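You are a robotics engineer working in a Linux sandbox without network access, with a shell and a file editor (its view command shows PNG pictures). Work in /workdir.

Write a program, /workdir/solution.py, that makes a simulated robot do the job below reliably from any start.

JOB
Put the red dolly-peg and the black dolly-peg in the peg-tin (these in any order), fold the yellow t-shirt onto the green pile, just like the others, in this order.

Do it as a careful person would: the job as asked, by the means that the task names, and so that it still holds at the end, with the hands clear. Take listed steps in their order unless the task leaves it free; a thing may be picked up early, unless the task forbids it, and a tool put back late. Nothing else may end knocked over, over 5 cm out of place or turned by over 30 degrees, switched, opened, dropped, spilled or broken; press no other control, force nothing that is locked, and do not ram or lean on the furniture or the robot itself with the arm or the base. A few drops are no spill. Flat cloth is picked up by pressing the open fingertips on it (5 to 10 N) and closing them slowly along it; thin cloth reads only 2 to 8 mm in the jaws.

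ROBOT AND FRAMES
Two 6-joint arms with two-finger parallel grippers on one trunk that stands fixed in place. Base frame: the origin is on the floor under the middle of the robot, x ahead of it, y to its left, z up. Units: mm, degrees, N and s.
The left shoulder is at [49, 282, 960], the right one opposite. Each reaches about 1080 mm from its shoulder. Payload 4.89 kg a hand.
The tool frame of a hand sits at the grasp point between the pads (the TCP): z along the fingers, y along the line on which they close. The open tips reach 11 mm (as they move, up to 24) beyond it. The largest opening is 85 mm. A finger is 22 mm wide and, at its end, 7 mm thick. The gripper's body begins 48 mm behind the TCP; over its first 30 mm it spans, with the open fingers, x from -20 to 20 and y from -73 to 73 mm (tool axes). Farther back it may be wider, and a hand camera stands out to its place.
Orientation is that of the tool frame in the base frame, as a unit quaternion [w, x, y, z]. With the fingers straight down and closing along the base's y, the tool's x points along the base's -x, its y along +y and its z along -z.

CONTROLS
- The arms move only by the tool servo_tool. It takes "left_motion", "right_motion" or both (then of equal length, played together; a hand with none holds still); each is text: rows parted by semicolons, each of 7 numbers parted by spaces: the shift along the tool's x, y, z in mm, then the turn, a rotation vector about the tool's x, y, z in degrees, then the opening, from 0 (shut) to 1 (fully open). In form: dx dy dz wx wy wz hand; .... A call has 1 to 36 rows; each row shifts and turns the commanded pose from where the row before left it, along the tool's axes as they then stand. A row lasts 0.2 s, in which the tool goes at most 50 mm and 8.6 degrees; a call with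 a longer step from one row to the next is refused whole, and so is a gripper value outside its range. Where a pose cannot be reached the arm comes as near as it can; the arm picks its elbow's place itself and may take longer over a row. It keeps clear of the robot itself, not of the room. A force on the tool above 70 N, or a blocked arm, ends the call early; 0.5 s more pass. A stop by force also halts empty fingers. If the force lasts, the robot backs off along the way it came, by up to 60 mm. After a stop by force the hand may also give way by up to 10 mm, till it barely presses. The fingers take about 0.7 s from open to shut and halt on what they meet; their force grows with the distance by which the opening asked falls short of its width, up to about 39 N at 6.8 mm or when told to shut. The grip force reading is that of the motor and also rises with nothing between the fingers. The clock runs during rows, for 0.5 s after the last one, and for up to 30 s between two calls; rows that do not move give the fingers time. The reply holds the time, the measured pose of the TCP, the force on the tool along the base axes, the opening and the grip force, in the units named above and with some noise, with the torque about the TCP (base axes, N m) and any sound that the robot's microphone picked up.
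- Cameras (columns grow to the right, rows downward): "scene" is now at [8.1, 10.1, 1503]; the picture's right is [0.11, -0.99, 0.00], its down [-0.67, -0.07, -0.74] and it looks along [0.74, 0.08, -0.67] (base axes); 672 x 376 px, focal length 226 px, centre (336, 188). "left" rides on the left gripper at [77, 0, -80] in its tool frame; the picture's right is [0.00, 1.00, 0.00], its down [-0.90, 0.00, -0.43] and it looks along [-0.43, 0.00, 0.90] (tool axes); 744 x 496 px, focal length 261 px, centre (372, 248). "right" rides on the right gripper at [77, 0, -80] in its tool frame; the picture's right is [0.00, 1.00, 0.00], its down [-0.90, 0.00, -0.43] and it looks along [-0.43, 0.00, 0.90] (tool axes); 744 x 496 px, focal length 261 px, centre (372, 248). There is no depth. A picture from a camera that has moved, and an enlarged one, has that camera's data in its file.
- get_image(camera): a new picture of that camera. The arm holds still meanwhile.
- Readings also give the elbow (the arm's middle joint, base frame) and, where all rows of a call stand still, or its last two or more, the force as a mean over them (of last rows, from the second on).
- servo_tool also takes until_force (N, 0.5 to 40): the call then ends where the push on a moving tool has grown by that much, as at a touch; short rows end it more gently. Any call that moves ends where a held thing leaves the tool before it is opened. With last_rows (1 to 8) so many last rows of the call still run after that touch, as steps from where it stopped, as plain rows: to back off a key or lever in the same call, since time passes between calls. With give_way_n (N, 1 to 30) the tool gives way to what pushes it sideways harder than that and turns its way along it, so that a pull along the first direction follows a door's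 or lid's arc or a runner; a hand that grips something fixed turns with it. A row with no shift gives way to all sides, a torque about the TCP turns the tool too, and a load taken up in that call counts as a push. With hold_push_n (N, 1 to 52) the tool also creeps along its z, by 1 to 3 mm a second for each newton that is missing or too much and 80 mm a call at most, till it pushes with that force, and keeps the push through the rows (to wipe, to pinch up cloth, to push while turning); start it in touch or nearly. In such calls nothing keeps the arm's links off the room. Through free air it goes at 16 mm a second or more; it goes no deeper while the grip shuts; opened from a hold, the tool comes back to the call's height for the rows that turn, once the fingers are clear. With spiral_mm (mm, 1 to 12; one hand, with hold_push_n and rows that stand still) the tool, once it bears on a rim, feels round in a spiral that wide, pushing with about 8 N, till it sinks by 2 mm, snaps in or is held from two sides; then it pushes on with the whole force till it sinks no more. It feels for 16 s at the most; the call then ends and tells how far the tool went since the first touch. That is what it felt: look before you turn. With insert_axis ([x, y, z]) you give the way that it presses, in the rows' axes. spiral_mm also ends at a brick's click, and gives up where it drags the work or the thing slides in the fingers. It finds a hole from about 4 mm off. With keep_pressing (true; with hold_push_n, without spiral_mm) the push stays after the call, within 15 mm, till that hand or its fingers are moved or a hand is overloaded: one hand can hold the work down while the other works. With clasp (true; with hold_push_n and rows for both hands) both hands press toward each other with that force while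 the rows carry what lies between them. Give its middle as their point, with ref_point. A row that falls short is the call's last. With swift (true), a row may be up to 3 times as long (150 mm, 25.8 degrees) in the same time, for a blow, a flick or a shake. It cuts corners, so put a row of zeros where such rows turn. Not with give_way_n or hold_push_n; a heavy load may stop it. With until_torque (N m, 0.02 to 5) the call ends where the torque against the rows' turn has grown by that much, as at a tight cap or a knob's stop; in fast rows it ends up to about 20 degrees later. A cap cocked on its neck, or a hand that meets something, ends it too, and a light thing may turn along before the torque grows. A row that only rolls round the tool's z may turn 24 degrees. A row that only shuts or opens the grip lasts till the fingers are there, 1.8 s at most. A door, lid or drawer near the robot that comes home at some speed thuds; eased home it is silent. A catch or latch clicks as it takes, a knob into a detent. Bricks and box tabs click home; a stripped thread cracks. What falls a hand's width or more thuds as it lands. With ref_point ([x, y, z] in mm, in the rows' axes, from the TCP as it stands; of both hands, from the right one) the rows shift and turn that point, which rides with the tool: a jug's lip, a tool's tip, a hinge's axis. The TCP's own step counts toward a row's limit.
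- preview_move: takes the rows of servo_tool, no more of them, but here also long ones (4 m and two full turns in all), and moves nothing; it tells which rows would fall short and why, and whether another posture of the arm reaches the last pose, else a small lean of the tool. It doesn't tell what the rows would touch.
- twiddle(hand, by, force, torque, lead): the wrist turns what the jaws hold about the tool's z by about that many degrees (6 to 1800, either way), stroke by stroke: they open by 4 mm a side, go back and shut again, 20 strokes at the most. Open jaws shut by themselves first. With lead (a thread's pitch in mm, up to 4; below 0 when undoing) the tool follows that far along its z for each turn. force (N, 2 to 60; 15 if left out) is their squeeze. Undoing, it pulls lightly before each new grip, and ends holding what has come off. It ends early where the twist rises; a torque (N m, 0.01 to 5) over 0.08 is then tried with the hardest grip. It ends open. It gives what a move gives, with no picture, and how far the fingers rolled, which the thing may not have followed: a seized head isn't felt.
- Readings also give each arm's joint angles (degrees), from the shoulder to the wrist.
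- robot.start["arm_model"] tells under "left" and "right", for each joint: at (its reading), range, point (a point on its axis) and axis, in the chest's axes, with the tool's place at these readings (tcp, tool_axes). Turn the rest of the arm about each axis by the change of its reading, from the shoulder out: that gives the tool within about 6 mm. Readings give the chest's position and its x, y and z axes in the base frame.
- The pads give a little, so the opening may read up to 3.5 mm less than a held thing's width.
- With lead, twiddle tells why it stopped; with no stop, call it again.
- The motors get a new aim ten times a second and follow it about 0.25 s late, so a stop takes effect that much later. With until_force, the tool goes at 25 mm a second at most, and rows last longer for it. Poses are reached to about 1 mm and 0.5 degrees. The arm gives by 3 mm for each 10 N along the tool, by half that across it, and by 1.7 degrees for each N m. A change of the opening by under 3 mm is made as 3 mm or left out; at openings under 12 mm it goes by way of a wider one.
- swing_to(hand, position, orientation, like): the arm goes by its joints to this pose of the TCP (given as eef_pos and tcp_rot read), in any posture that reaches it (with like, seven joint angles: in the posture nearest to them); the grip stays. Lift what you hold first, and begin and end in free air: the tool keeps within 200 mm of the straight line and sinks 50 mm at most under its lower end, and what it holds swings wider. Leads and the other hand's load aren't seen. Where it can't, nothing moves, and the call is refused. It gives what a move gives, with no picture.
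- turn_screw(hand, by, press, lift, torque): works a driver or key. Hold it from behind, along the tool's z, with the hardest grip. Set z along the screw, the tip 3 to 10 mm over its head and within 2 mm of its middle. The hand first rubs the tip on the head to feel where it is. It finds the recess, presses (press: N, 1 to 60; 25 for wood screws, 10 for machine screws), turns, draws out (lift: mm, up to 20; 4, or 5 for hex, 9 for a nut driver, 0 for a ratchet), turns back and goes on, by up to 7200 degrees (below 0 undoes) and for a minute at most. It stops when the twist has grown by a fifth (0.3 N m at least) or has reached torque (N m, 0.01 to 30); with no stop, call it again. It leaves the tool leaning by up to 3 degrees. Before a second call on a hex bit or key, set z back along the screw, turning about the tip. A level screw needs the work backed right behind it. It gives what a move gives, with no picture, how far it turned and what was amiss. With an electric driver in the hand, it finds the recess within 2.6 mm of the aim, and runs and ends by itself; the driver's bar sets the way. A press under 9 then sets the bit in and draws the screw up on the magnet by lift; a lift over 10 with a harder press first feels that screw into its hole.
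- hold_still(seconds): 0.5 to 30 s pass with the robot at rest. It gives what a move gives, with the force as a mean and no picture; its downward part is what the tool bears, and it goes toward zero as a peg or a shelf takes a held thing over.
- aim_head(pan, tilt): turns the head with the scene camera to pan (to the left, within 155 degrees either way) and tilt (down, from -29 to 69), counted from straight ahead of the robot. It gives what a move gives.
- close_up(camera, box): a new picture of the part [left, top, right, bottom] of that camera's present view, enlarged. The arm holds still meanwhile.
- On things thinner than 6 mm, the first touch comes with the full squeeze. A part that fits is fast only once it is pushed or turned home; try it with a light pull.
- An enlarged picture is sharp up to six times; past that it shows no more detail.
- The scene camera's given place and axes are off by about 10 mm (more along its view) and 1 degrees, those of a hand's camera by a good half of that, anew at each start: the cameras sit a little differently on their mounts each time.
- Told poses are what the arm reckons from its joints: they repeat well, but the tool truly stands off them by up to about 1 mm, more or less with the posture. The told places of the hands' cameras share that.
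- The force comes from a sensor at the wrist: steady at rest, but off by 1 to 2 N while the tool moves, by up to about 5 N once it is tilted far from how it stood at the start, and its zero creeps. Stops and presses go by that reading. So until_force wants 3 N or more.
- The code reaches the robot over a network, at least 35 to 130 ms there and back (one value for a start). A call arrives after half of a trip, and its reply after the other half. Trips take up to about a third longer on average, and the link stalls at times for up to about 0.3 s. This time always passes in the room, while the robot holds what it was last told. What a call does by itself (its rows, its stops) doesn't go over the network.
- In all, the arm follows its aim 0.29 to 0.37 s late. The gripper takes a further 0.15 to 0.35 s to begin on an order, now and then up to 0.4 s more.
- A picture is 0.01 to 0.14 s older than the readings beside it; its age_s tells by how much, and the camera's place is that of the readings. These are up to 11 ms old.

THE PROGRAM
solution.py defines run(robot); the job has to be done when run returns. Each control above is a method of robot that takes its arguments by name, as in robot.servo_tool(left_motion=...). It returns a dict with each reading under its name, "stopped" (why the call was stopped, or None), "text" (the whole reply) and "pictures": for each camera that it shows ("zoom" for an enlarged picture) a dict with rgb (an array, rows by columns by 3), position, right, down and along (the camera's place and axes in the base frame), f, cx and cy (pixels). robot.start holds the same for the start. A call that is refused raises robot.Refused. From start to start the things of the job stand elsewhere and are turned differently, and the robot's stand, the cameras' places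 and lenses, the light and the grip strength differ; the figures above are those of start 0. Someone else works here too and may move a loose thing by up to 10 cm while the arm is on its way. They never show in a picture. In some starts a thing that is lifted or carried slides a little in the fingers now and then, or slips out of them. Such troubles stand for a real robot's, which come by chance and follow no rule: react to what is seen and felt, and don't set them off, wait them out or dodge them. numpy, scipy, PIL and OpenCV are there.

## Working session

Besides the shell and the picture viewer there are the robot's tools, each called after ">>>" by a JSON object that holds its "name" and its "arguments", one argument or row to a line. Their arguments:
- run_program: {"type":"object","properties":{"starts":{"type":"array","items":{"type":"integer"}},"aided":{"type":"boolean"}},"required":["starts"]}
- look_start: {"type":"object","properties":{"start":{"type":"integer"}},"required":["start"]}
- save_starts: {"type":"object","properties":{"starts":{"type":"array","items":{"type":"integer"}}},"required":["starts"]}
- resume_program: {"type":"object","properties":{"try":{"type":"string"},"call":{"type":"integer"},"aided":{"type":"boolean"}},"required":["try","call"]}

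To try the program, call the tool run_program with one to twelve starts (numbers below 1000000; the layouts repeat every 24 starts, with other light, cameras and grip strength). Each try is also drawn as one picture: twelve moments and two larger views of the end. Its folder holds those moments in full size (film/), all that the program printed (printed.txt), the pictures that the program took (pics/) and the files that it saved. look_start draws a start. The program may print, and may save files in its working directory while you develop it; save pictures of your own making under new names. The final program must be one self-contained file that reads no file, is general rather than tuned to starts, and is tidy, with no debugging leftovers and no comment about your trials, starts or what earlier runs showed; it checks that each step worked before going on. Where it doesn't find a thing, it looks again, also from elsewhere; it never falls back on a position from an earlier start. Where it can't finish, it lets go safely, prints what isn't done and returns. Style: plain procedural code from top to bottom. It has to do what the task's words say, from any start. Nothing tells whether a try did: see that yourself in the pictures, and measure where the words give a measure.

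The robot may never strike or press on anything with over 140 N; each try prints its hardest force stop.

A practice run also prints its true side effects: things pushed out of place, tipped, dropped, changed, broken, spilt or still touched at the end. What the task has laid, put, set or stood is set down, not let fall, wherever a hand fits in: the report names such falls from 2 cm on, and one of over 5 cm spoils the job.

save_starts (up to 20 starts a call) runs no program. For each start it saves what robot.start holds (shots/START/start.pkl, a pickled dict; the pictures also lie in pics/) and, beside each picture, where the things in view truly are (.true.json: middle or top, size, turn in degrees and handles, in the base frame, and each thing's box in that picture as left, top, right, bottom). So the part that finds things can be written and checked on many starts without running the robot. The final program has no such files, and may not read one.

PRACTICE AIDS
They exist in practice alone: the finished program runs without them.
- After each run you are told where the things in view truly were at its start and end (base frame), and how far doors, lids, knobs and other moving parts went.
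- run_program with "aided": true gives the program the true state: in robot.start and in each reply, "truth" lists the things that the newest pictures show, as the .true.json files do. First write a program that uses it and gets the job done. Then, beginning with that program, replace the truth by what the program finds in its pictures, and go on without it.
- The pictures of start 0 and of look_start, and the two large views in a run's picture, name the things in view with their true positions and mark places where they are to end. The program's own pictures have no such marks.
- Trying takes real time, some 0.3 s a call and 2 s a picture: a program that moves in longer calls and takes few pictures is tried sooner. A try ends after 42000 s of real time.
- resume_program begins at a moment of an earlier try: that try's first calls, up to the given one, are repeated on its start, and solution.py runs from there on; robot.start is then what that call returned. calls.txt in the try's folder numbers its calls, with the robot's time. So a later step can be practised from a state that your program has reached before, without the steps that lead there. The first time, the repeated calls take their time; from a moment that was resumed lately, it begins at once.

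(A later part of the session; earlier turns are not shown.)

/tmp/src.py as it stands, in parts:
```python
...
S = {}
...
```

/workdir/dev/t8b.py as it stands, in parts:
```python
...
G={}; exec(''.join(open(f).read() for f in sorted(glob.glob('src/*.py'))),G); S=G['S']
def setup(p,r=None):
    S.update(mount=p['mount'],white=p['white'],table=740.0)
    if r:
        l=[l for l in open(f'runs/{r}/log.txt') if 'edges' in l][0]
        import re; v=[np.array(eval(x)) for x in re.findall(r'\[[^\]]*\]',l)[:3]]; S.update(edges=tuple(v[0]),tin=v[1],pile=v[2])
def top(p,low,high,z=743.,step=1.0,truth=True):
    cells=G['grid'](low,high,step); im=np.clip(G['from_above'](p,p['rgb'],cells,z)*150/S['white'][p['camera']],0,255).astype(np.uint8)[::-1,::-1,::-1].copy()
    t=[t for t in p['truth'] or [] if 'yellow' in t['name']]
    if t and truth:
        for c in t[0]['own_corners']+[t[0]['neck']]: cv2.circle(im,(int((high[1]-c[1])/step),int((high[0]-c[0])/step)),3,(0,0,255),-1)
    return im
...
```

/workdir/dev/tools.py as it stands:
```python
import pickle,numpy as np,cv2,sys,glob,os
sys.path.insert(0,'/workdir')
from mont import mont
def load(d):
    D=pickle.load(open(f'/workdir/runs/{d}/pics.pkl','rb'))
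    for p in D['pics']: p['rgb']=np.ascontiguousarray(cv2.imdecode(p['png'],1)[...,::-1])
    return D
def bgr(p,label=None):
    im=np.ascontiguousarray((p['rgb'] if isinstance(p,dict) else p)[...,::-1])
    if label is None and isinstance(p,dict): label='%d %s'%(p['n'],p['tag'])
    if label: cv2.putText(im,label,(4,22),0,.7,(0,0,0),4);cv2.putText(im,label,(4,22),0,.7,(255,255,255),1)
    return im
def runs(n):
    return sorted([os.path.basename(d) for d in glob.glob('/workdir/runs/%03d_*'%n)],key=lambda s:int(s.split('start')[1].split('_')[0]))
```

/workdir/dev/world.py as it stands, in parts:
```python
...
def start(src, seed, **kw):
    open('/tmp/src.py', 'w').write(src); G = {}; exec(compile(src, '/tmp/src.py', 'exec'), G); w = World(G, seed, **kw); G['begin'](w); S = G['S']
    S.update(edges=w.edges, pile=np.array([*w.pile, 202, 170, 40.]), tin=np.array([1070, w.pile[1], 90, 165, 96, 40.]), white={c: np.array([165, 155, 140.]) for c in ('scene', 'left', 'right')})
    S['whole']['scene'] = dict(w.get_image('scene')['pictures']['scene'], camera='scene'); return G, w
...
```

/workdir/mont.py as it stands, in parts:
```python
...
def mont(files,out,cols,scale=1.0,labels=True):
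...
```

View /workdir/v/a.png

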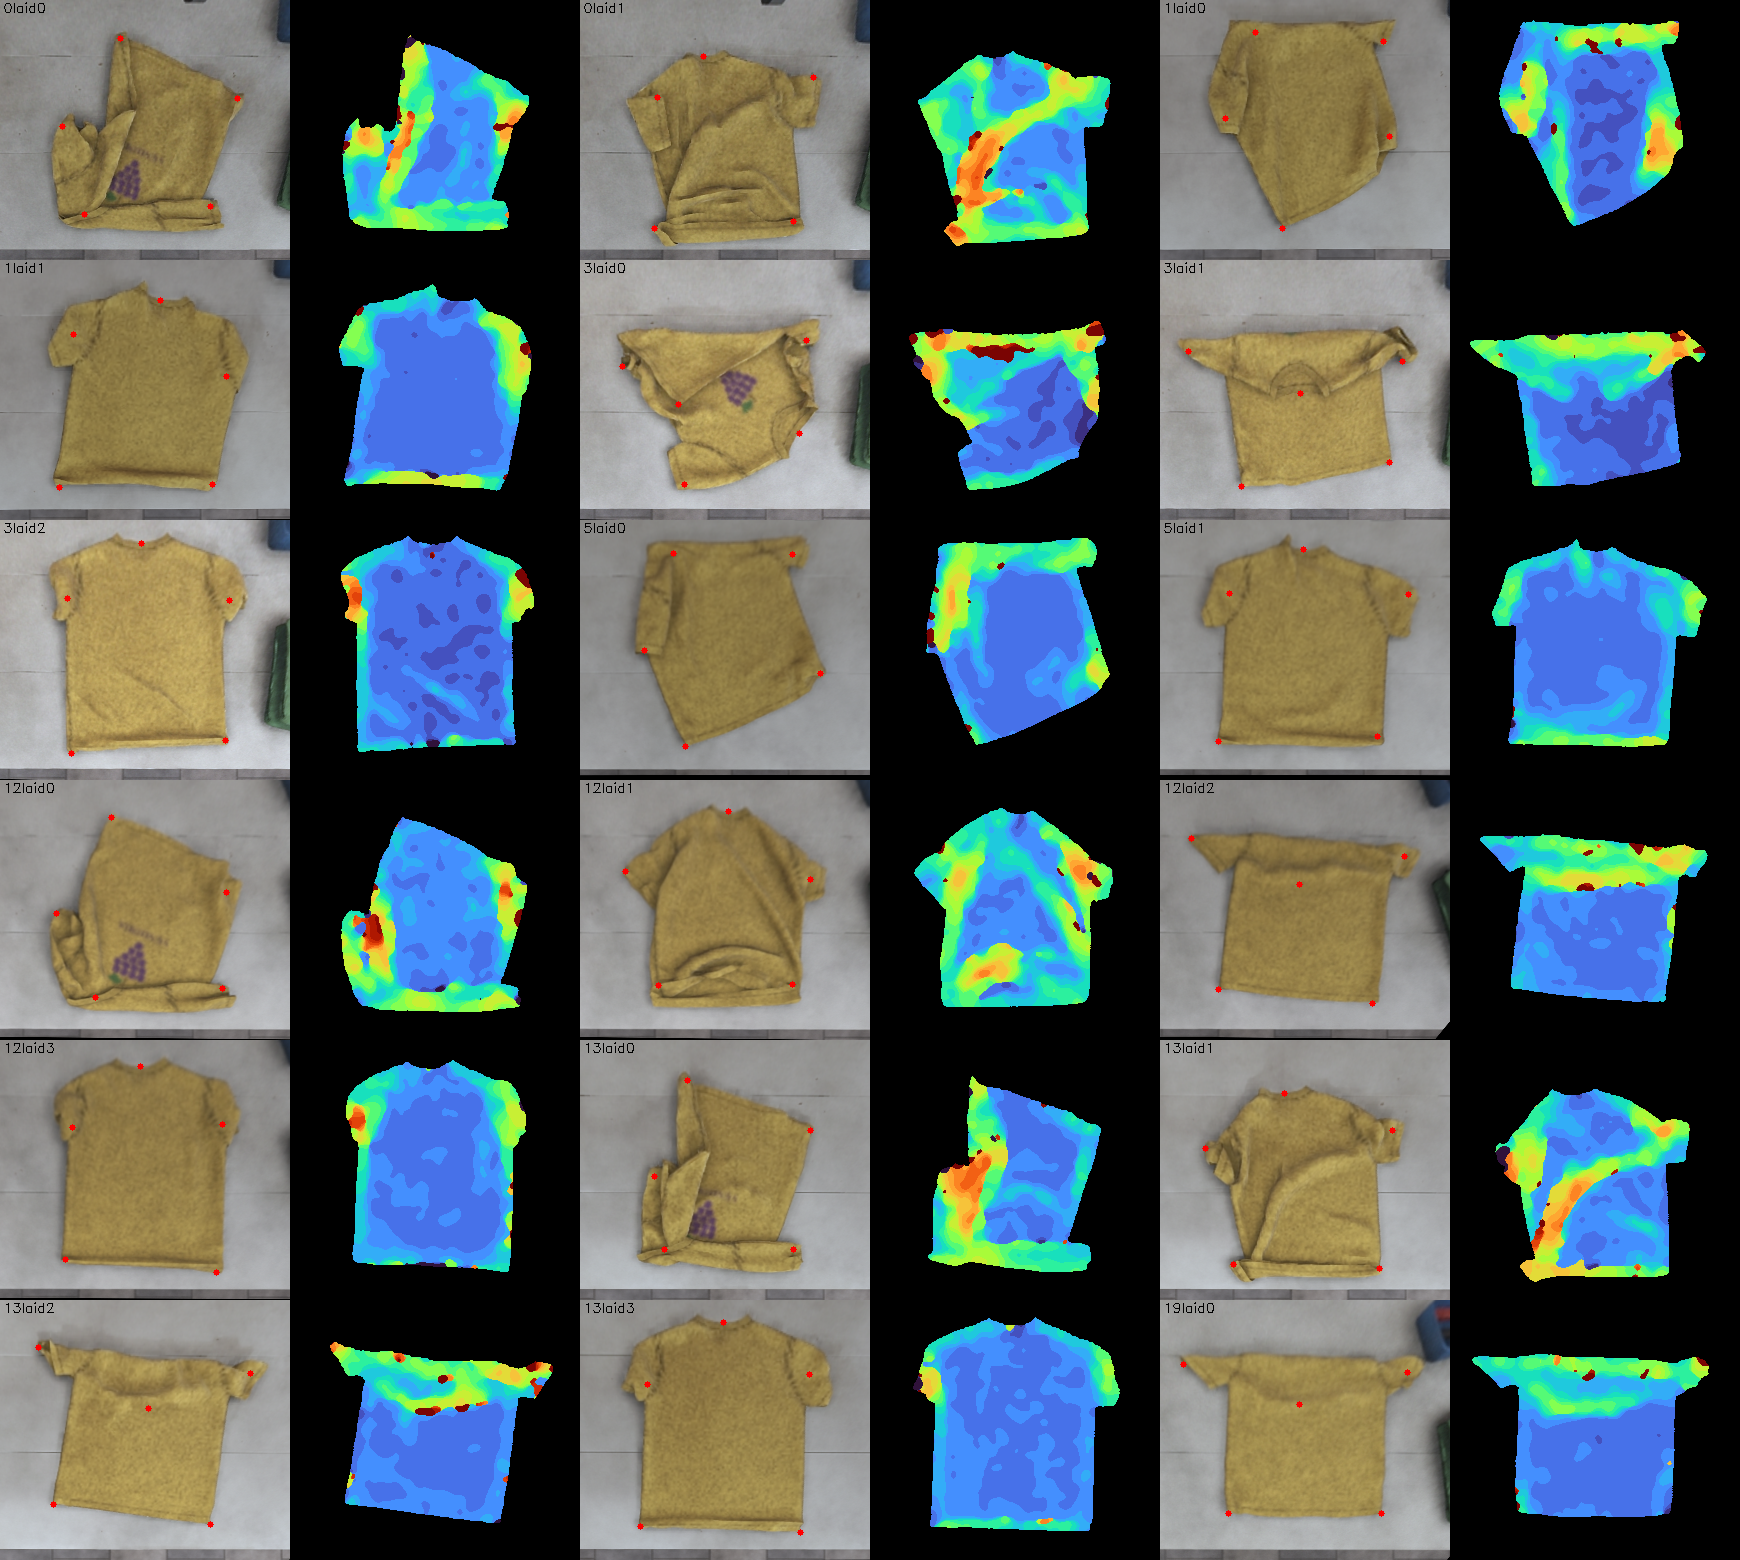

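View /workdir/start0/pics/000_scene.png

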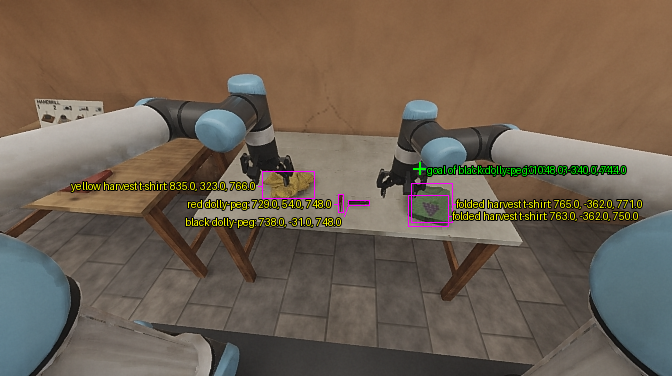

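```bash
cd /workdir && cat > dev/t9.py <<'E'
from t8b import *
ims=[]
for r in runs(8)[:6]:
    D=load(r); best=None
    for p in D['pics']:
        if p['camera']=='scene': continue
        setup(p,r); pl=S['pile']
        px=G['project'](p,G['box_outline'](pl,40.))
        if (px>0).all() and (px<(744,400)).all():
            a=cv2.contourArea(px.astype(np.float32))
            if best is None or a>best[0]: best=a,p
    if best:
        p=best[1]; setup(p,r); pl=S['pile']; im=top(p,pl[:2]-150,pl[:2]+150,z=781.,step=.6,truth=False); ims.append(im)
        print(r,pl.round(),[ {k:v for k,v in t.items() if k!='box'} for t in p['truth'] if 'folded' in t['name']][:1])
mont(ims,'v/a.png',3)
E
python3 dev/t9.py; cat runs/008_start3/printed.txt; grep -n "yellow" -A0 runs/008_start3/calls.txt | head -3
```

```text
None 386 281 0.6; ('S1', 'S2') 448 285 0.65; ('H1', 'H2') 300 397 0.89; sim 202.1
real 2625Traceback (most recent call last):
  File "/workdir/dev/t9.py", line 13, in <module>
    p=best[1]; setup(p,r); pl=S['pile']; im=top(p,pl[:2]-150,pl[:2]+150,z=781.,step=.6,truth=False); ims.append(im)
                                            ~~~^^^^^^^^^^^^^^^^^^^^^^^^^^^^^^^^^^^^^^^^^^^^^^^^^^^^
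  File "/workdir/dev/t8b.py", line 10, in top
    cells=G['grid'](low,high,step); im=np.clip(G['from_above'](p,p['rgb'],cells,z)*150/S['white'][p['camera']],0,255).astype(np.uint8)[::-1,::-1,::-1].copy()
                                                                                       ~~~~~~~~~~^^^^^^^^^^^^^
KeyError: 'right'
```

View /workdir/v/a.png

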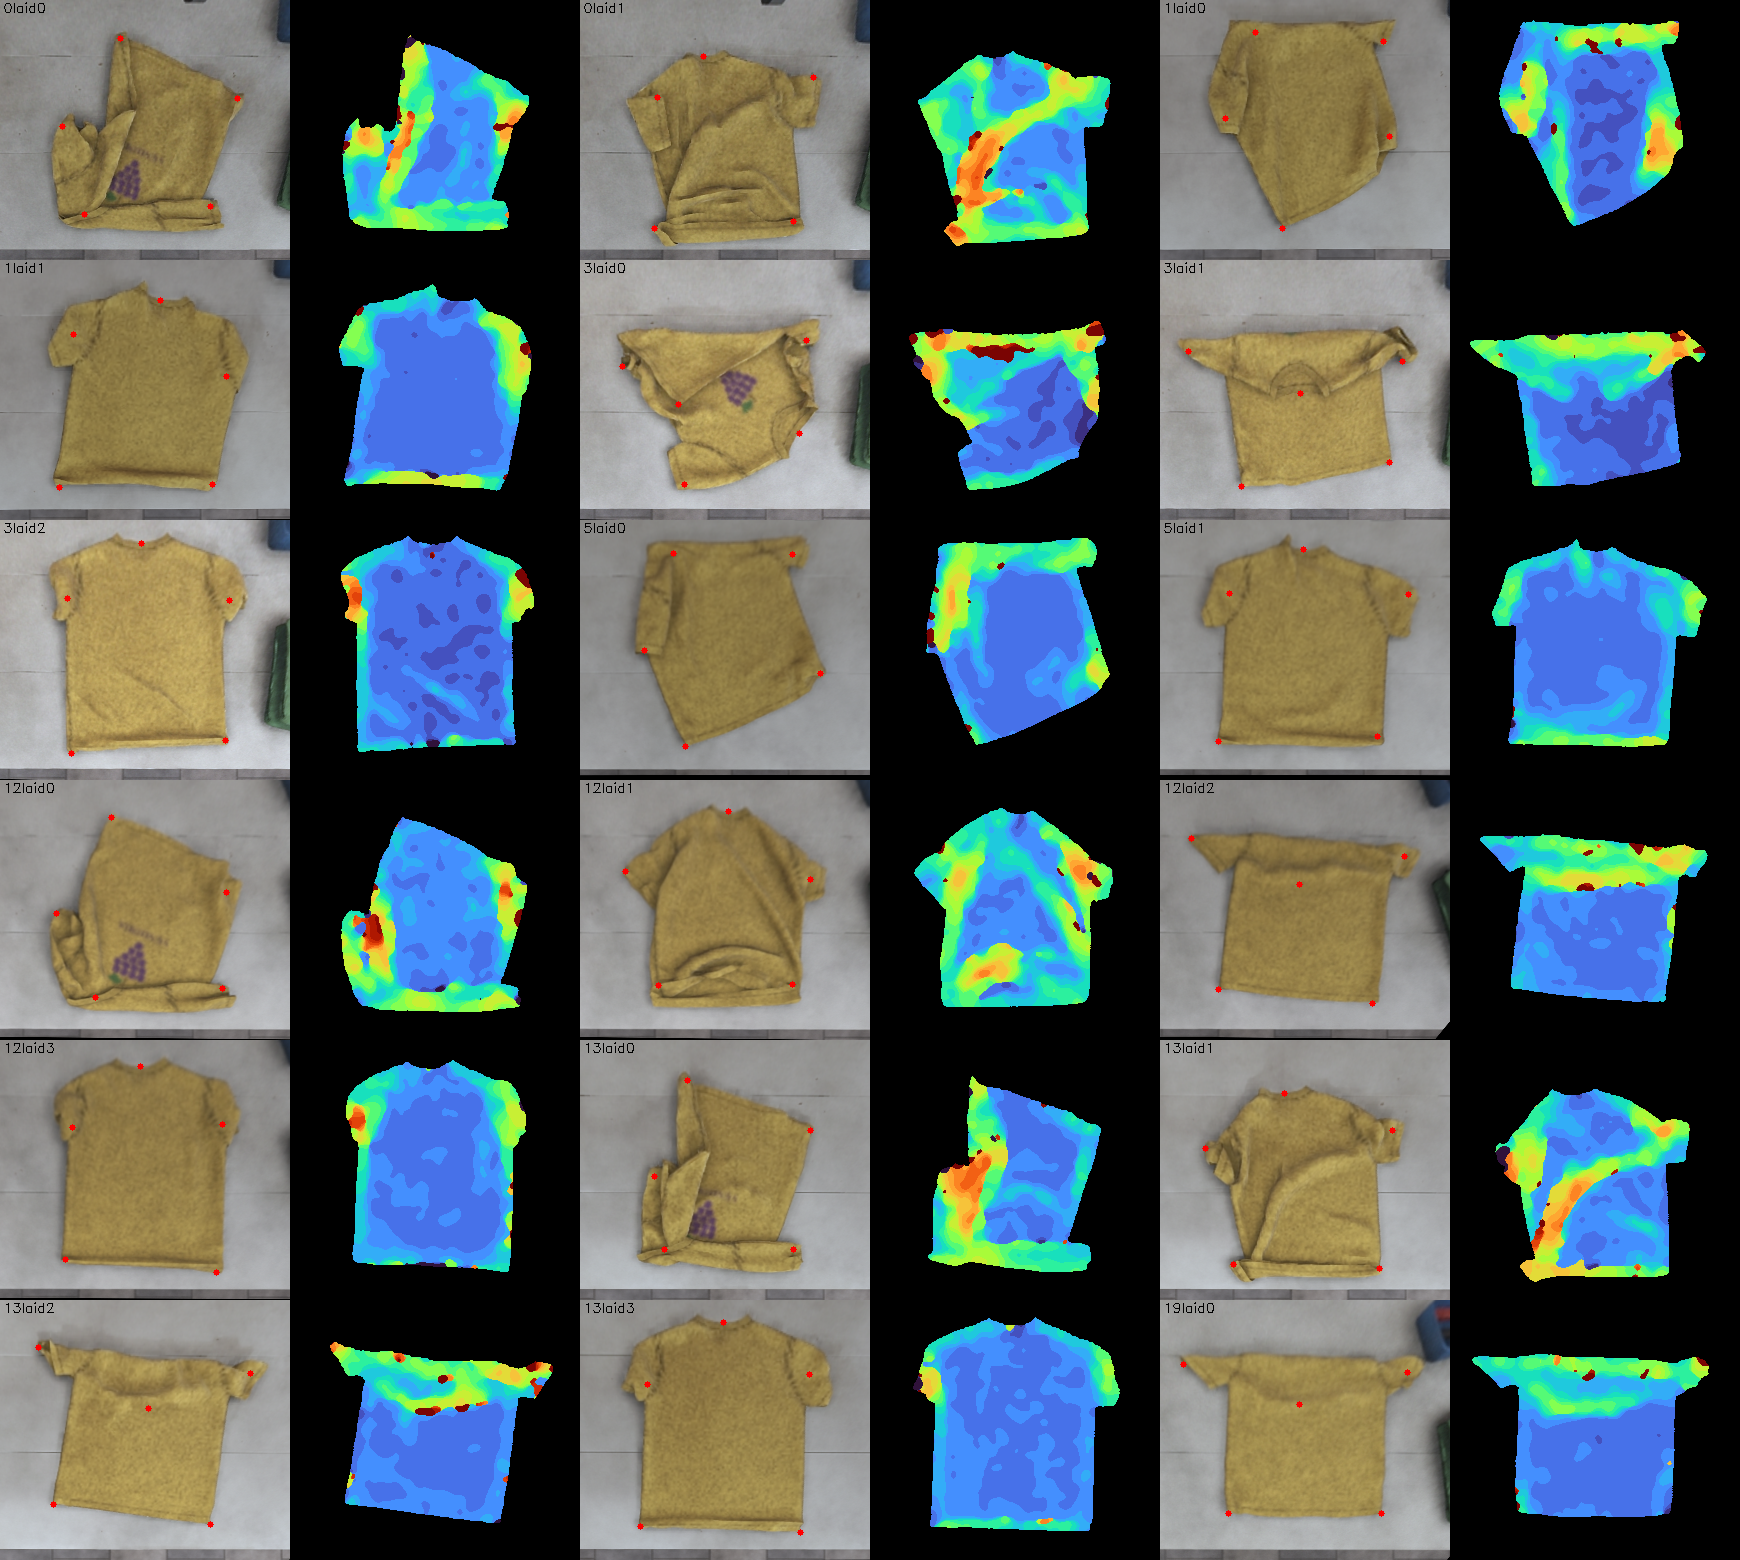

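```bash
cd /workdir && sed -i "s/S\['white'\]\[p\['camera'\]\]/S['white'].get(p['camera'],np.array([165,155,140.]))/" dev/t8b.py && sed -i "s/if p\['camera'\]=='scene': continue/if p['camera']=='scene' or p['n']<20: continue/; s/step=.6/step=.8/" dev/t9.py && python3 dev/t9.py
```

```text
008_start0 [ 757. -357.  -12.  199.  170.   40.] [{'name': 'folded harvest t-shirt', 'centre': [765.0, -362.0, 771.0], 'size': [189.0, 229.0, 21.0], 'yaw': -101.0, 'tilt': 0, 'foot_top_z': [761.0, 782.0]}]
008_start1 [ 778. -456.   14.  202.  169.   39.] []
008_start3 [ 770. -292.   -5.  201.  171.   40.] [{'name': 'folded harvest t-shirt', 'centre': [778.0, -295.0, 771.0], 'size': [189.0, 229.0, 21.0], 'yaw': -95.0, 'tilt': 0, 'foot_top_z': [761.0, 782.0]}]
008_start5 [ 838. -489.   16.  201.  167.   39.] [{'name': 'folded harvest t-shirt', 'centre': [849.0, -488.0, 771.0], 'size': [189.0, 229.0, 21.0], 'yaw': -71.0, 'tilt': 0, 'foot_top_z': [761.0, 782.0]}]
008_start12 [ 815. -399.   17.  202.  169.   39.] [{'name': 'folded harvest t-shirt', 'centre': [825.0, -400.0, 771.0], 'size': [189.0, 229.0, 21.0], 'yaw': -72.0, 'tilt': 0, 'foot_top_z': [761.0, 782.0]}]
008_start13 [ 775. -524.   20.  202.  166.   40.] [{'name': 'folded harvest t-shirt', 'centre': [785.0, -525.0, 771.0], 'size': [189.0, 229.0, 21.0], 'yaw': -67.0, 'tilt': 0, 'foot_top_z': [761.0, 782.0]}]
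```

View /workdir/v/a.png

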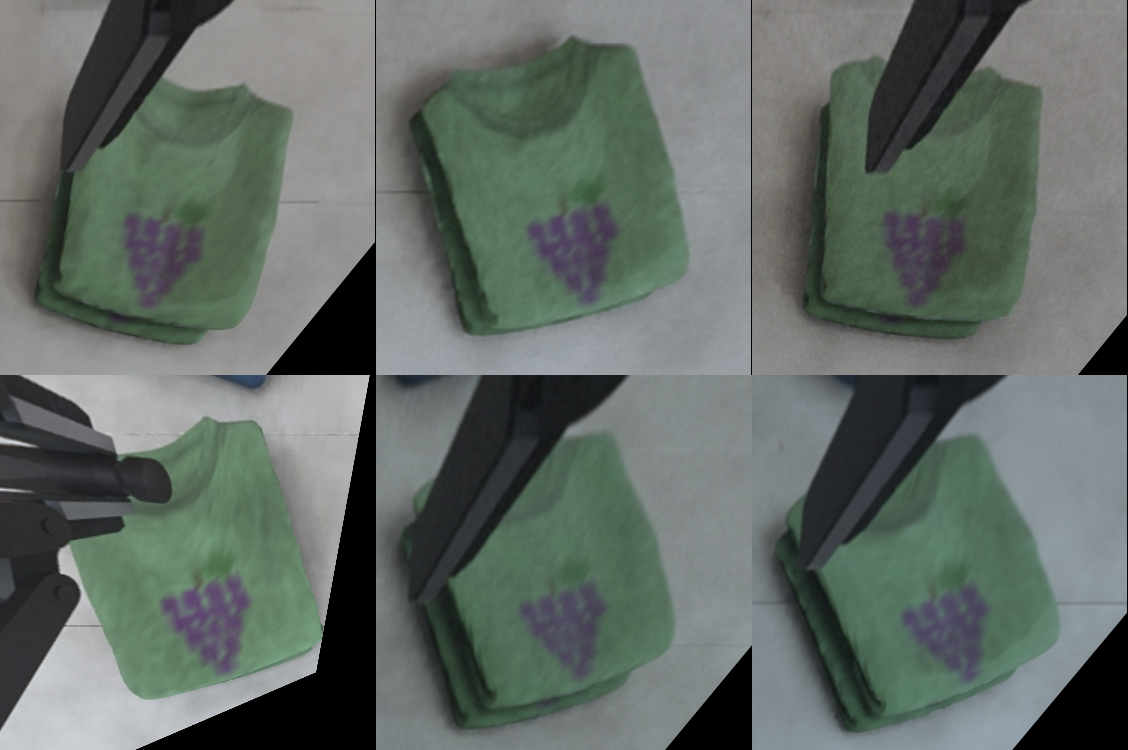

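```bash
cd /workdir && for r in 005_start0 006_start0 007_start0 008_start3 008_start19; do echo $r; tail -1 runs/$r/printed.txt; python3 - <<E
import re
t0=0;out=[]
for l in open('runs/$r/log.txt'):
    m=re.match(r'#(\d+) t=([\d.]+) real (\d+)',l)
    if m:
        t=float(m[2]); out.append('%s:%.1f/%s'%(m[1],t-t0,m[3])); t0=t
print(' '.join(out[-28:]))
E
done; cat runs/003_start0/printed.txt | tail -5;  cat runs/004_start0/printed.txt | tail -5
```

```text
005_start0
real 195
16:3.2/10 17:0.9/3 18:1.0/3 19:3.0/10 20:1.0/3 21:1.5/4 22:1.1/4 23:2.3/7 24:1.0/3 25:1.5/5 26:1.1/4 27:1.9/6 28:1.0/3 30:1.6/4 31:1.1/3 32:1.8/6 33:1.0/3 34:1.5/5 35:1.1/4 36:1.8/7 37:1.1/4 39:1.1/4 40:2.5/10 41:1.6/5 43:1.3/3 44:1.5/5 46:3.2/7 47:1.5/3
006_start0
real 266
14:1.1/2 17:1.6/5 18:1.1/3 21:6.8/13 25:4.2/8 27:1.8/4 28:1.5/4 29:2.4/7 30:1.5/5 31:3.3/14 33:2.6/9 34:2.7/10 35:2.1/5 36:2.2/5 37:2.3/7 40:2.2/6 43:3.6/8 45:1.8/4 46:1.4/4 47:2.3/8 48:1.5/6 49:2.8/11 51:2.7/12 52:2.6/11 53:2.1/8 54:2.3/5 55:2.2/6 58:2.4/6
007_start0
real 2913
37:2.3/8 40:2.6/8 43:4.1/13 45:1.9/7 46:1.5/6 47:2.4/11 48:1.5/7 49:6.1/31 51:2.7/15 52:2.6/13 53:2.1/7 54:2.2/6 55:2.3/7 58:3.2/9 60:2.8/9 62:2.0/26 63:7.9/434 65:3.5/148 66:1.1/33 68:4.6/237 70:1.9/200 71:1.1/114 72:2.2/16 74:2.0/65 75:4.1/373 77:3.2/289 78:1.0/68 80:4.8/470
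008_start3
real 2625
69:1.8/5 71:3.3/10 74:3.6/10 75:4.3/217 76:4.5/148 77:2.9/11 79:2.8/8 82:2.6/8 83:4.2/149 86:2.9/135 88:3.9/167 90:5.4/214 91:3.5/12 93:3.3/10 96:2.5/7 97:4.9/190 100:3.0/123 102:4.2/140 104:5.3/182 105:2.9/9 107:2.6/7 110:2.6/9 111:3.9/83 114:2.8/77 116:3.0/62 118:7.4/137 119:2.4/6 121:2.3/6
008_start19
real 2375
62:3.1/16 64:2.8/13 65:2.7/13 66:1.3/6 67:2.3/8 68:2.3/8 71:2.7/8 72:1.0/3 74:4.1/13 77:5.2/16 78:8.1/317 79:4.1/139 80:2.7/8 82:3.7/10 85:2.6/7 86:8.3/342 89:3.8/131 91:4.2/143 93:5.5/196 94:3.7/12 96:3.7/13 99:2.6/8 100:8.3/266 103:2.9/89 105:1.9/44 107:2.9/71 108:3.1/52 110:2.8/8
[1100, 0, 750] 35 right hand would fall short: row 1 (row 1: joint 3 at its end (1 is at the shoulder); short by 129.0 mm and 11.0 degrees; no clear posture reaches the last pose from here)
[1150, -400, 780] 0 right hand would fall short: row 1 (row 1: joint 3 at its end (1 is at the shoulder); short by 228.0 mm and 7.0 degrees; no clear posture reaches the last pose from here)
[1150, -400, 780] 20 right hand would fall short: row 1 (row 1: joint 3 at its end (1 is at the shoulder); short by 142.0 mm and 10.0 degrees; no clear posture reaches the last pose from here)
[1150, -400, 780] 35 right hand would fall short: row 1 (row 1: joint 3 at its end (1 is at the shoulder); short by 67.0 mm and 7.0 degrees; no clear posture reaches the last pose from here)
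dict_keys(['stopped', 'text', 'right hand would fall short', 'truth', 'pictures'])
   TRUTH {'centre': [728, 145, 1125], 'top_z': 1244, 'own_corners': [[719, 128, 972], [727, 163, 970], [744, 174, 1043], [748, 78, 1091]], 'lies_open': 0.14, 'neck': [760, 214, 1105]} []
t=18.4 real 33.7 rows 12 ('left', [718.5, 151.1, 1276.3], [720.0, 150.0, 1350.0], [-0.6, -0.1, -0.8], 5.9) 
   TRUTH {'centre': [727, 149, 1153], 'top_z': 1273, 'own_corners': [[724, 133, 1000], [718, 167, 998], [731, 184, 1071], [770, 97, 1118]], 'lies_open': 0.14, 'neck': [729, 225, 1133]} []
t=19.4 real 20.2 rows 4 ('left', [717.6, 150.8, 1278.0], [720.0, 150.0, 1350.0], [-0.6, -0.2, 0.2], 5.9) 
   TRUTH {'centre': [726, 149, 1154], 'top_z': 1275, 'own_corners': [[724, 132, 1002], [719, 167, 1000], [732, 181, 1073], [767, 95, 1119]], 'lies_open': 0.14, 'neck': [729, 222, 1134]} []
```

```bash
cd /workdir && grep -v "^#[0-9]* \(get_image\|close_up\)" runs/008_start5/log.txt | tail -32 | cut -c1-260; tail -5 runs/008_start5/calls.txt | cut -c1-200
```

```text
#68 t=100.6 real 8 rows 7 {'swift': True} r [540.3, -608.0, 1131.0] F[0.2, 0.1, 0.2] w85.1 g0 
   edges [590.0, -800.0, 600.0] tin [1095.8, -482.5, 71.3, 163.8, 94.9, 34.1] pile [838.1, -488.6, 16.3, 201.4, 167.2, 39.2] left over [] {'opening': 32.0, 'slow': True, 'step': 2.5} 3
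   == heap
#69 t=102.5 real 6 rows 1  l [539.4, 610.5, 1129.9] F[-0.2, -0.2, -0.2] w85.1 g0 r [539.6, -608.2, 1130.9] F[-0.1, 0.1, -0.1] w85.1 g0 
#71 t=105.5 real 10 rows 10 {'swift': True} l [729.4, 373.2, 1129.3] F[0.0, -0.1, 0.5] w85.1 g0 r [730.2, 73.9, 1130.9] F[1.1, -0.1, 1.4] w85.1 g0 
   == hold0
   seen ['S2'] pair None cost 163.5 {'right': ([array([795.5472396 , 114.67653605])], np.float64(93.9736982372832), np.float64(0.0)), 'left': ([array([780.34506121, 333.52145747])], np.float64(93.9736982372832), np.float64(0.0))}
#74 t=108.0 real 9 rows 7 {'swift': True} l [778.6, 333.4, 847.5] F[-0.3, 0.1, 1.2] w31.9 g0 r [796.2, 115.9, 849.9] F[0.6, 0.3, 1.2] w31.9 g0 
#75 t=116.9 real 435 rows 10  l [779.4, 333.9, 766.9] F[-0.5, -0.3, 8.1] w4.8 g10 r [796.2, 116.2, 767.1] F[-1.0, -0.4, 6.7] w7.3 g13 
#78 t=119.8 real 128 rows 10 {'swift': True} l [717.9, 108.2, 1234.3] F[-0.1, 0.1, -0.2] w4.5 g9 r [719.0, -107.5, 1235.2] F[0.2, 0.3, -0.2] w6.7 g10 
#80 t=123.7 real 167 rows 36 {'until_force': 3.5} l [719.8, 141.0, 1232.8] F[-0.3, -2.1, -0.1] w4.5 g10 r [720.6, -140.2, 1234.2] F[0.7, 2.8, -0.2] w6.7 g11 stopped in row 16 (left hand): the force on the tool changed by as much as was asked; the 
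   apart 276.2 length 379.3
   purple 0
   lay [1020.0, 0.0] 0.0 276.2 379.3
#82 t=129.1 real 208 rows 20  l [1011.0, 142.2, 846.5] F[-0.3, -0.4, -0.2] w27.7 g0 r [1011.0, -141.9, 846.2] F[2.1, 1.2, 0.8] w27.7 g0 
   == laid0
#83 t=132.1 real 13 rows 10 {'swift': True} l [539.2, 610.2, 1130.7] F[0.0, -0.6, 0.0] w27.7 g0 r [537.7, -609.0, 1129.4] F[1.7, -0.3, 0.0] w27.7 g0 
#85 t=134.7 real 9 rows 8 {'swift': True} l [729.4, 150.1, 1129.4] F[-0.1, -0.3, -0.3] w85.1 g0 r [729.8, -150.3, 1130.0] F[1.8, 0.4, 0.9] w84.8 g0 
   == hold1
   seen ['H1', 'H2', 'S1', 'S2'] pair ('H1', 'H2') cost 146.0 {'right': ([array([ 781.91864446, -168.7878283 ])], np.float64(-62.78638898822942), np.float64(0.0)), 'left': ([array([660.08103342,  68.14406118])], np.float64(-62.78638898822942), np.float64(0.0))
#88 t=137.1 real 9 rows 6 {'swift': True} l [659.7, 69.5, 848.3] F[0.0, -0.3, 0.5] w31.6 g0 r [781.9, -169.8, 848.0] F[0.2, 0.1, 0.4] w31.6 g0 
#89 t=145.8 real 316 rows 10  l [660.8, 69.4, 766.4] F[-1.1, 0.4, 7.5] w3.9 g4 r [782.1, -169.2, 765.4] F[0.8, -0.2, 4.5] w4.5 g39 
#92 t=148.7 real 104 rows 9 {'swift': True} l [720.0, 131.6, 1233.6] F[-0.1, -0.5, -0.5] w2.5 g39 r [719.6, -131.7, 1233.4] F[1.1, -0.4, -0.6] w3.9 g39 
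#94 t=151.7 real 88 rows 36 {'until_force': 3.5} l [719.8, 153.8, 1234.6] F[0.0, -2.5, -0.1] w2.5 g39 r [718.7, -152.5, 1234.0] F[0.8, 2.4, -0.3] w3.9 g39 stopped in row 11 (right hand): the force on the tool changed by as much as was asked; the
   apart 301.4 length 379.9
   purple 470
   lay [650.0, 0.0] 180.0 301.4 379.9
#96 t=158.5 real 217 rows 26  l [650.1, 151.3, 839.6] F[0.1, -0.3, 0.2] w28.3 g0 r [651.6, -151.9, 839.0] F[1.2, -0.2, -0.4] w27.7 g0 
   == laid1
#97 t=160.8 real 7 rows 8 {'swift': True} l [541.0, 610.1, 1128.2] F[0.5, -0.1, 0.5] w28.3 g0 r [542.7, -611.0, 1129.3] F[0.6, 0.0, -0.2] w27.7 g0 
#99 t=163.4 real 8 rows 8 {'swift': True} l [729.6, 149.8, 1129.0] F[-0.2, -0.5, 0.1] w85.1 g0 r [731.3, -150.7, 1129.1] F[1.4, 0.2, 0.9] w85.1 g0 
   == hold2
97 160.8 s servo_tool
98 160.9 s close_up
99 163.4 s servo_tool
100 163.5 s get_image
101 163.6 s get_image
```

```bash
cd /workdir && python3 - <<'E'
import json,glob
for k in range(24):
    fs=sorted(glob.glob(f'shots/{k}/pics/*scene.true.json') or glob.glob(f'shots/{k}/*scene.true.json'))
    if not fs: print(k,'none'); continue
    T=json.load(open(fs[0])); T=T if isinstance(T,list) else T.get('things',T)
    p=[t for t in T if 'folded' in t['name']]; n=[t for t in T if 'tin' in t['name'] and 'goal' not in t['name']]; y=[t for t in T if 'yellow' in t['name']]
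    p=max(p,key=lambda t:t['centre'][2]) if p else None
    print(k,p and (p['centre'][:2],p['yaw']+90),n and n[0].get('centre'),y and y[0]['centre'])
E
grep -A4 "drag \[" runs/008_start{0,1,12,13}/log.txt | grep "rows 1[0-9] " | cut -c1-150; grep edges runs/007_start22/log.txt runs/006_start22/log.txt | cut -c1-120
```

```text
0 ([765.0, -362.0], -11.0) None [835.0, 323.0, 766.0]
1 ([785.0, -456.0], 15.0) None [828.0, 282.0, 766.0]
2 ([800.0, -304.0], 3.0) None [783.0, 381.0, 766.0]
3 ([778.0, -295.0], -5.0) None [795.0, 479.0, 766.0]
4 ([795.0, -330.0], -1.0) None [794.0, 374.0, 766.0]
5 ([849.0, -488.0], 19.0) None [763.0, 218.0, 766.0]
6 ([799.0, -431.0], -24.0) None [833.0, 268.0, 766.0]
7 ([846.0, -330.0], -12.0) None [862.0, 300.0, 766.0]
8 None None [780.0, 279.0, 766.0]
9 None None [769.0, 73.0, 766.0]
10 ([784.0, -365.0], -30.0) None [888.0, 307.0, 766.0]
11 ([761.0, -395.0], 2.0) None [851.0, 279.0, 766.0]
12 ([825.0, -400.0], 18.0) None [869.0, 300.0, 766.0]
13 ([785.0, -525.0], 23.0) None [834.0, 125.0, 766.0]
14 ([810.0, -376.0], 9.0) None [846.0, 325.0, 766.0]
15 None None [759.0, 292.0, 766.0]
16 ([793.0, -290.0], 21.0) None [842.0, 359.0, 766.0]
17 None None [846.0, 209.0, 766.0]
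18 ([760.0, -511.0], 2.0) None [835.0, 294.0, 766.0]
19 ([761.0, -195.0], 8.0) None [817.0, 544.0, 766.0]
20 ([846.0, -184.0], -16.0) [] [786.0, 458.0, 766.0]
21 ([790.0, -252.0], 25.0) None [817.0, 314.0, 766.0]
22 None None [848.0, 424.0, 766.0]
23 ([780.0, -223.0], 26.0) None [817.0, 475.0, 766.0]
runs/008_start0/log.txt-#64 t=90.5 real 15 rows 12 {'swift': True} l [837.7, 327.1, 847.1] F[-0.4, 0.3, 1.4] w44.0 g0 r [542.2, -611.5, 1129.9] F[-0.2
runs/008_start0/log.txt-#65 t=95.0 real 338 rows 14  l [839.4, 326.7, 777.6] F[-0.7, -1.6, 25.9] w6.4 g16 
runs/008_start0/log.txt-#66 t=98.7 real 209 rows 13  l [758.6, 53.8, 836.0] F[-0.8, -0.6, 0.2] w27.2 g0 
runs/008_start1/log.txt-#64 t=92.9 real 12 rows 12 {'swift': True} l [827.3, 284.8, 847.9] F[-0.6, 0.7, -0.3] w44.6 g0 r [540.1, -609.0, 1128.8] F[0.3
runs/008_start1/log.txt-#65 t=96.8 real 269 rows 10  l [830.1, 284.0, 777.5] F[1.5, 0.0, 23.1] w6.3 g18 
runs/008_start1/log.txt-#66 t=100.6 real 227 rows 13  l [758.2, 0.5, 837.4] F[0.6, 0.5, -0.6] w28.1 g0 
runs/008_start12/log.txt-#77 t=113.8 real 14 rows 12 {'swift': True} l [871.6, 302.1, 850.2] F[-0.6, 0.5, 0.0] w43.9 g0 r [538.4, -609.3, 1127.8] F[0.
runs/008_start12/log.txt-#78 t=118.5 real 301 rows 14  l [873.2, 301.8, 777.9] F[0.0, -1.6, 18.5] w7.9 g8 
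runs/008_start12/log.txt-#79 t=122.1 real 207 rows 13  l [758.6, 11.1, 838.1] F[0.3, 0.3, -0.7] w27.2 g0 
runs/007_start22/log.txt:   edges [638.0, -660.0, 750.0] tin [1078.8, -194.5, 87.2, 164.0, 94.6, 36.8] pile [851.7, -238
runs/006_start22/log.txt:   edges (np.float64(638.0), np.float64(-660.0), np.float64(750.0)) tin [1079.1, -195.1, 266.1,
```

```bash
cd /workdir && cat > dev/t9b.py <<'E'
from t8b import *
ims=[]
for r in ('007_start22','007_start21','007_start20'):
    D=load(r); p=D['pics'][2]; q=D['pics'][-1]; setup(q,r); print(r,S['edges'],S['pile'].round(),S['tin'].round())
    im=top(p,(450,-400),(1200,600),z=740.,step=2.,truth=False); cv2.line(im,(0,305),(500,305),(0,0,255)); ims.append(im)
mont(ims,'v/a.png',3)
E
python3 dev/t9b.py
```

```text
007_start22 (np.float64(638.0), np.float64(-660.0), np.float64(750.0)) [ 852. -239.   -8.  199.  170.   40.] [1079. -194.   87.  164.   95.   37.]
007_start21 (np.float64(590.0), np.float64(-705.0), np.float64(705.0)) [ 781. -255.   24.  202.  169.   40.] [1086. -328.   62.  164.   82.   39.]
007_start20 (np.float64(590.0), np.float64(-605.0), np.float64(800.0)) [ 839. -180.  -18.  199.  170.   40.] [1075. -258.  269.  164.   95.   36.]
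```

View /workdir/v/a.png

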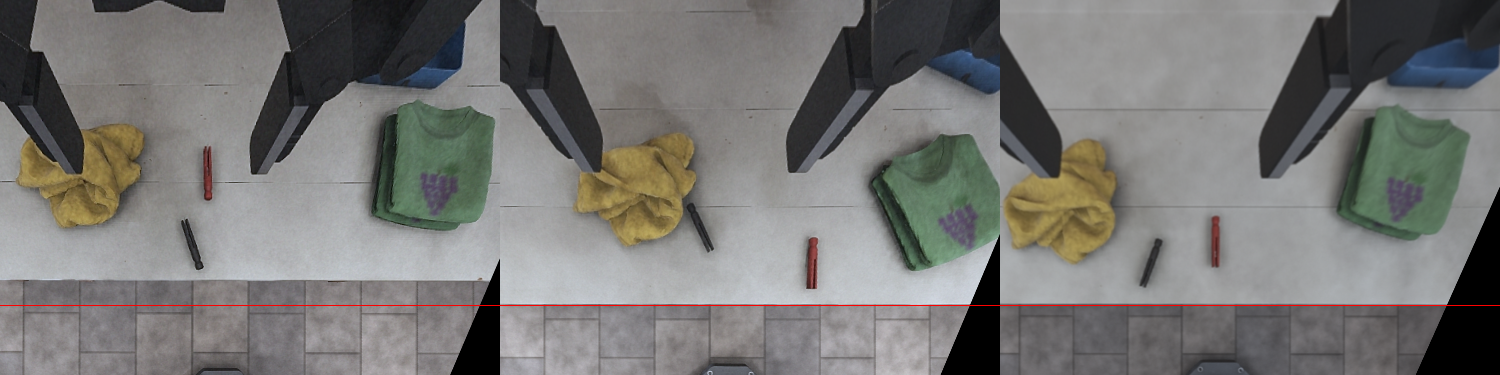

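```bash
cd /workdir && cat > dev/t9c.py <<'E'
from t8b import *
out={}
for k in range(24):
    st=pickle.load(open(f'shots/{k}/start.pkl','rb'))
    S.clear(); S.update(table=740.,white={},mount={c:np.zeros(6) for c in ('left','right','scene')})
    P={c:dict(p,camera=c) for c,p in st['pictures'].items()}
    e=[G['table_front']([P[h]],st[h+'_eef_pos'][1]) for h in ('left','right')]
    S['edges']=(e[0],-1000,1000); pl=None
    for c in ('right','scene'):
        if pl is None:
            try: pl=G['find_pile'](P[c])
            except Exception as x: pass
    print(k,e,None if pl is None else pl[:3].round().tolist(),end=' | ')
E
python3 dev/t9c.py; grep -h "edges" runs/00[678]*/log.txt | sed 's/np.float64//g' | awk '{print}' | cut -c1-150 | sort -u | head -0; for r in runs/007*; do echo $r $(grep -h "edges" $r/log.txt | cut -c1-150); done
```

```text
0 [np.float64(574.0), np.float64(580.0)] [753.0, -353.0, -13.0] | 1 [np.float64(588.0), np.float64(588.0)] [776.0, -457.0, 15.0] | 2 [np.float64(588.0), np.float64(582.0)] [784.0, -298.0, 4.0] | 3 [np.float64(590.0), np.float64(586.0)] [772.0, -286.0, -6.0] | 4 [np.float64(582.0), np.float64(588.0)] [792.0, -330.0, -1.0] | 5 [np.float64(572.0), np.float64(584.0)] [845.0, -477.0, 17.0] | 6 [np.float64(586.0), np.float64(596.0)] [792.0, -423.0, -26.0] | 7 [np.float64(592.0), np.float64(596.0)] [843.0, -333.0, -13.0] | 8 [np.float64(590.0), np.float64(586.0)] [771.0, -412.0, 3.0] | 9 [np.float64(494.0), np.float64(588.0)] [843.0, -749.0, -13.0] | 10 [np.float64(582.0), np.float64(588.0)] [775.0, -363.0, -31.0] | 11 [np.float64(582.0), np.float64(576.0)] [748.0, -386.0, 3.0] | 12 [np.float64(588.0), np.float64(592.0)] [803.0, -402.0, 16.0] | 13 [np.float64(588.0), np.float64(576.0)] [768.0, -522.0, 22.0] | 14 [np.float64(464.0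), np.float64(644.0)] [799.0, -373.0, 8.0] | 15 [np.float64(462.0), np.float64(584.0)] [791.0, -422.0, -19.0] | 16 [np.float64(578.0), np.float64(486.0)] [783.0, -299.0, 21.0] | 17 [np.float64(586.0), np.float64(576.0)] [770.0, -424.0, -12.0] | 18 [np.float64(588.0), np.float64(460.0)] [751.0, -510.0, 1.0] | 19 [np.float64(586.0), np.float64(586.0)] [749.0, -195.0, 9.0] | 20 [np.float64(566.0), np.float64(576.0)] [823.0, -179.0, -17.0] | 21 [np.float64(588.0), np.float64(584.0)] [775.0, -253.0, 24.0] | 22 [np.float64(638.0), np.float64(626.0)] [832.0, -243.0, -7.0] | 23 [np.float64(574.0), np.float64(590.0)] [772.0, -228.0, 25.0] | runs/007_start0 edges [588.0, -705.0, 705.0] tin [1053.5, -340.9, 86.8, 163.3, 94.8, 36.4] pile [756.9, -356.9, -11.6, 198.9, 170.6, 39.7] left over [] {'opening':
runs/007_start1 edges [590.0, -805.0, 605.0] tin [1107.8, -370.9, 85.0, 163.8, 95.1, 36.0] pile [777.4, -456.5, 13.6, 201.9, 168.9, 39.4] left over [] {'opening':
runs/007_start12 edges [590.0, -705.0, 700.0] tin [1111.3, -354.8, -68.7, 163.5, 95.6, 34.8] pile [815.1, -400.1, 16.5, 201.6, 168.1, 39.2] left over [] {'opening':
runs/007_start13 edges [590.0, -955.0, 455.0] tin [1040.7, -515.8, 50.4, 163.0, 85.1, 39.4] pile [774.8, -525.3, 19.3, 201.9, 165.5, 39.6] left over [] {'opening':
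runs/007_start19 edges [590.0, -500.0, 905.0] tin [1033.7, -148.0, -73.7, 163.6, 95.4, 36.6] pile [750.4, -193.4, 8.2, 200.7, 170.1, 39.7] left over [] {'opening':
runs/007_start20 edges [590.0, -605.0, 800.0] tin [1075.1, -257.8, 269.3, 163.9, 95.1, 35.5] pile [839.0, -179.7, -18.5, 198.6, 169.9, 39.5] left over [] {'opening'
runs/007_start21 edges [590.0, -705.0, 705.0] tin [1085.7, -328.5, 62.3, 163.5, 82.2, 39.4] pile [780.7, -255.1, 23.5, 201.7, 168.8, 39.5] left over [] {'opening':
runs/007_start22 edges [638.0, -660.0, 750.0] tin [1078.8, -194.5, 87.2, 164.0, 94.6, 36.8] pile [851.7, -238.7, -8.0, 198.7, 170.5, 39.6] left over [] {'opening':
runs/007_start23 edges [590.0, -610.0, 805.0] tin [1074.0, -193.8, -56.0, 164.2, 95.4, 35.8] pile [771.5, -225.7, 25.1, 201.8, 169.4, 39.7] left over [] {'opening':
runs/007_start3 edges [590.0, -605.0, 800.0] tin [1080.2, -290.5, 88.6, 163.7, 94.8, 36.6] pile [769.0, -292.2, -5.4, 199.5, 170.6, 39.8] left over [] {'opening':
runs/007_start5 edges [590.0, -805.0, 600.0] tin [1096.1, -482.6, 71.7, 163.0, 95.2, 34.3] pile [838.3, -488.9, 16.1, 201.6, 167.3, 39.4] left over [] {'opening':
runs/007_start9 edges [590.0, -1005.0, 400.0] tin [1065.3, -565.1, -75.2, 163.7, 95.5, 35.7] pile [820.6, -710.5, -12.4, 201.3, 169.8, 37.1] left over [] {'opening
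```

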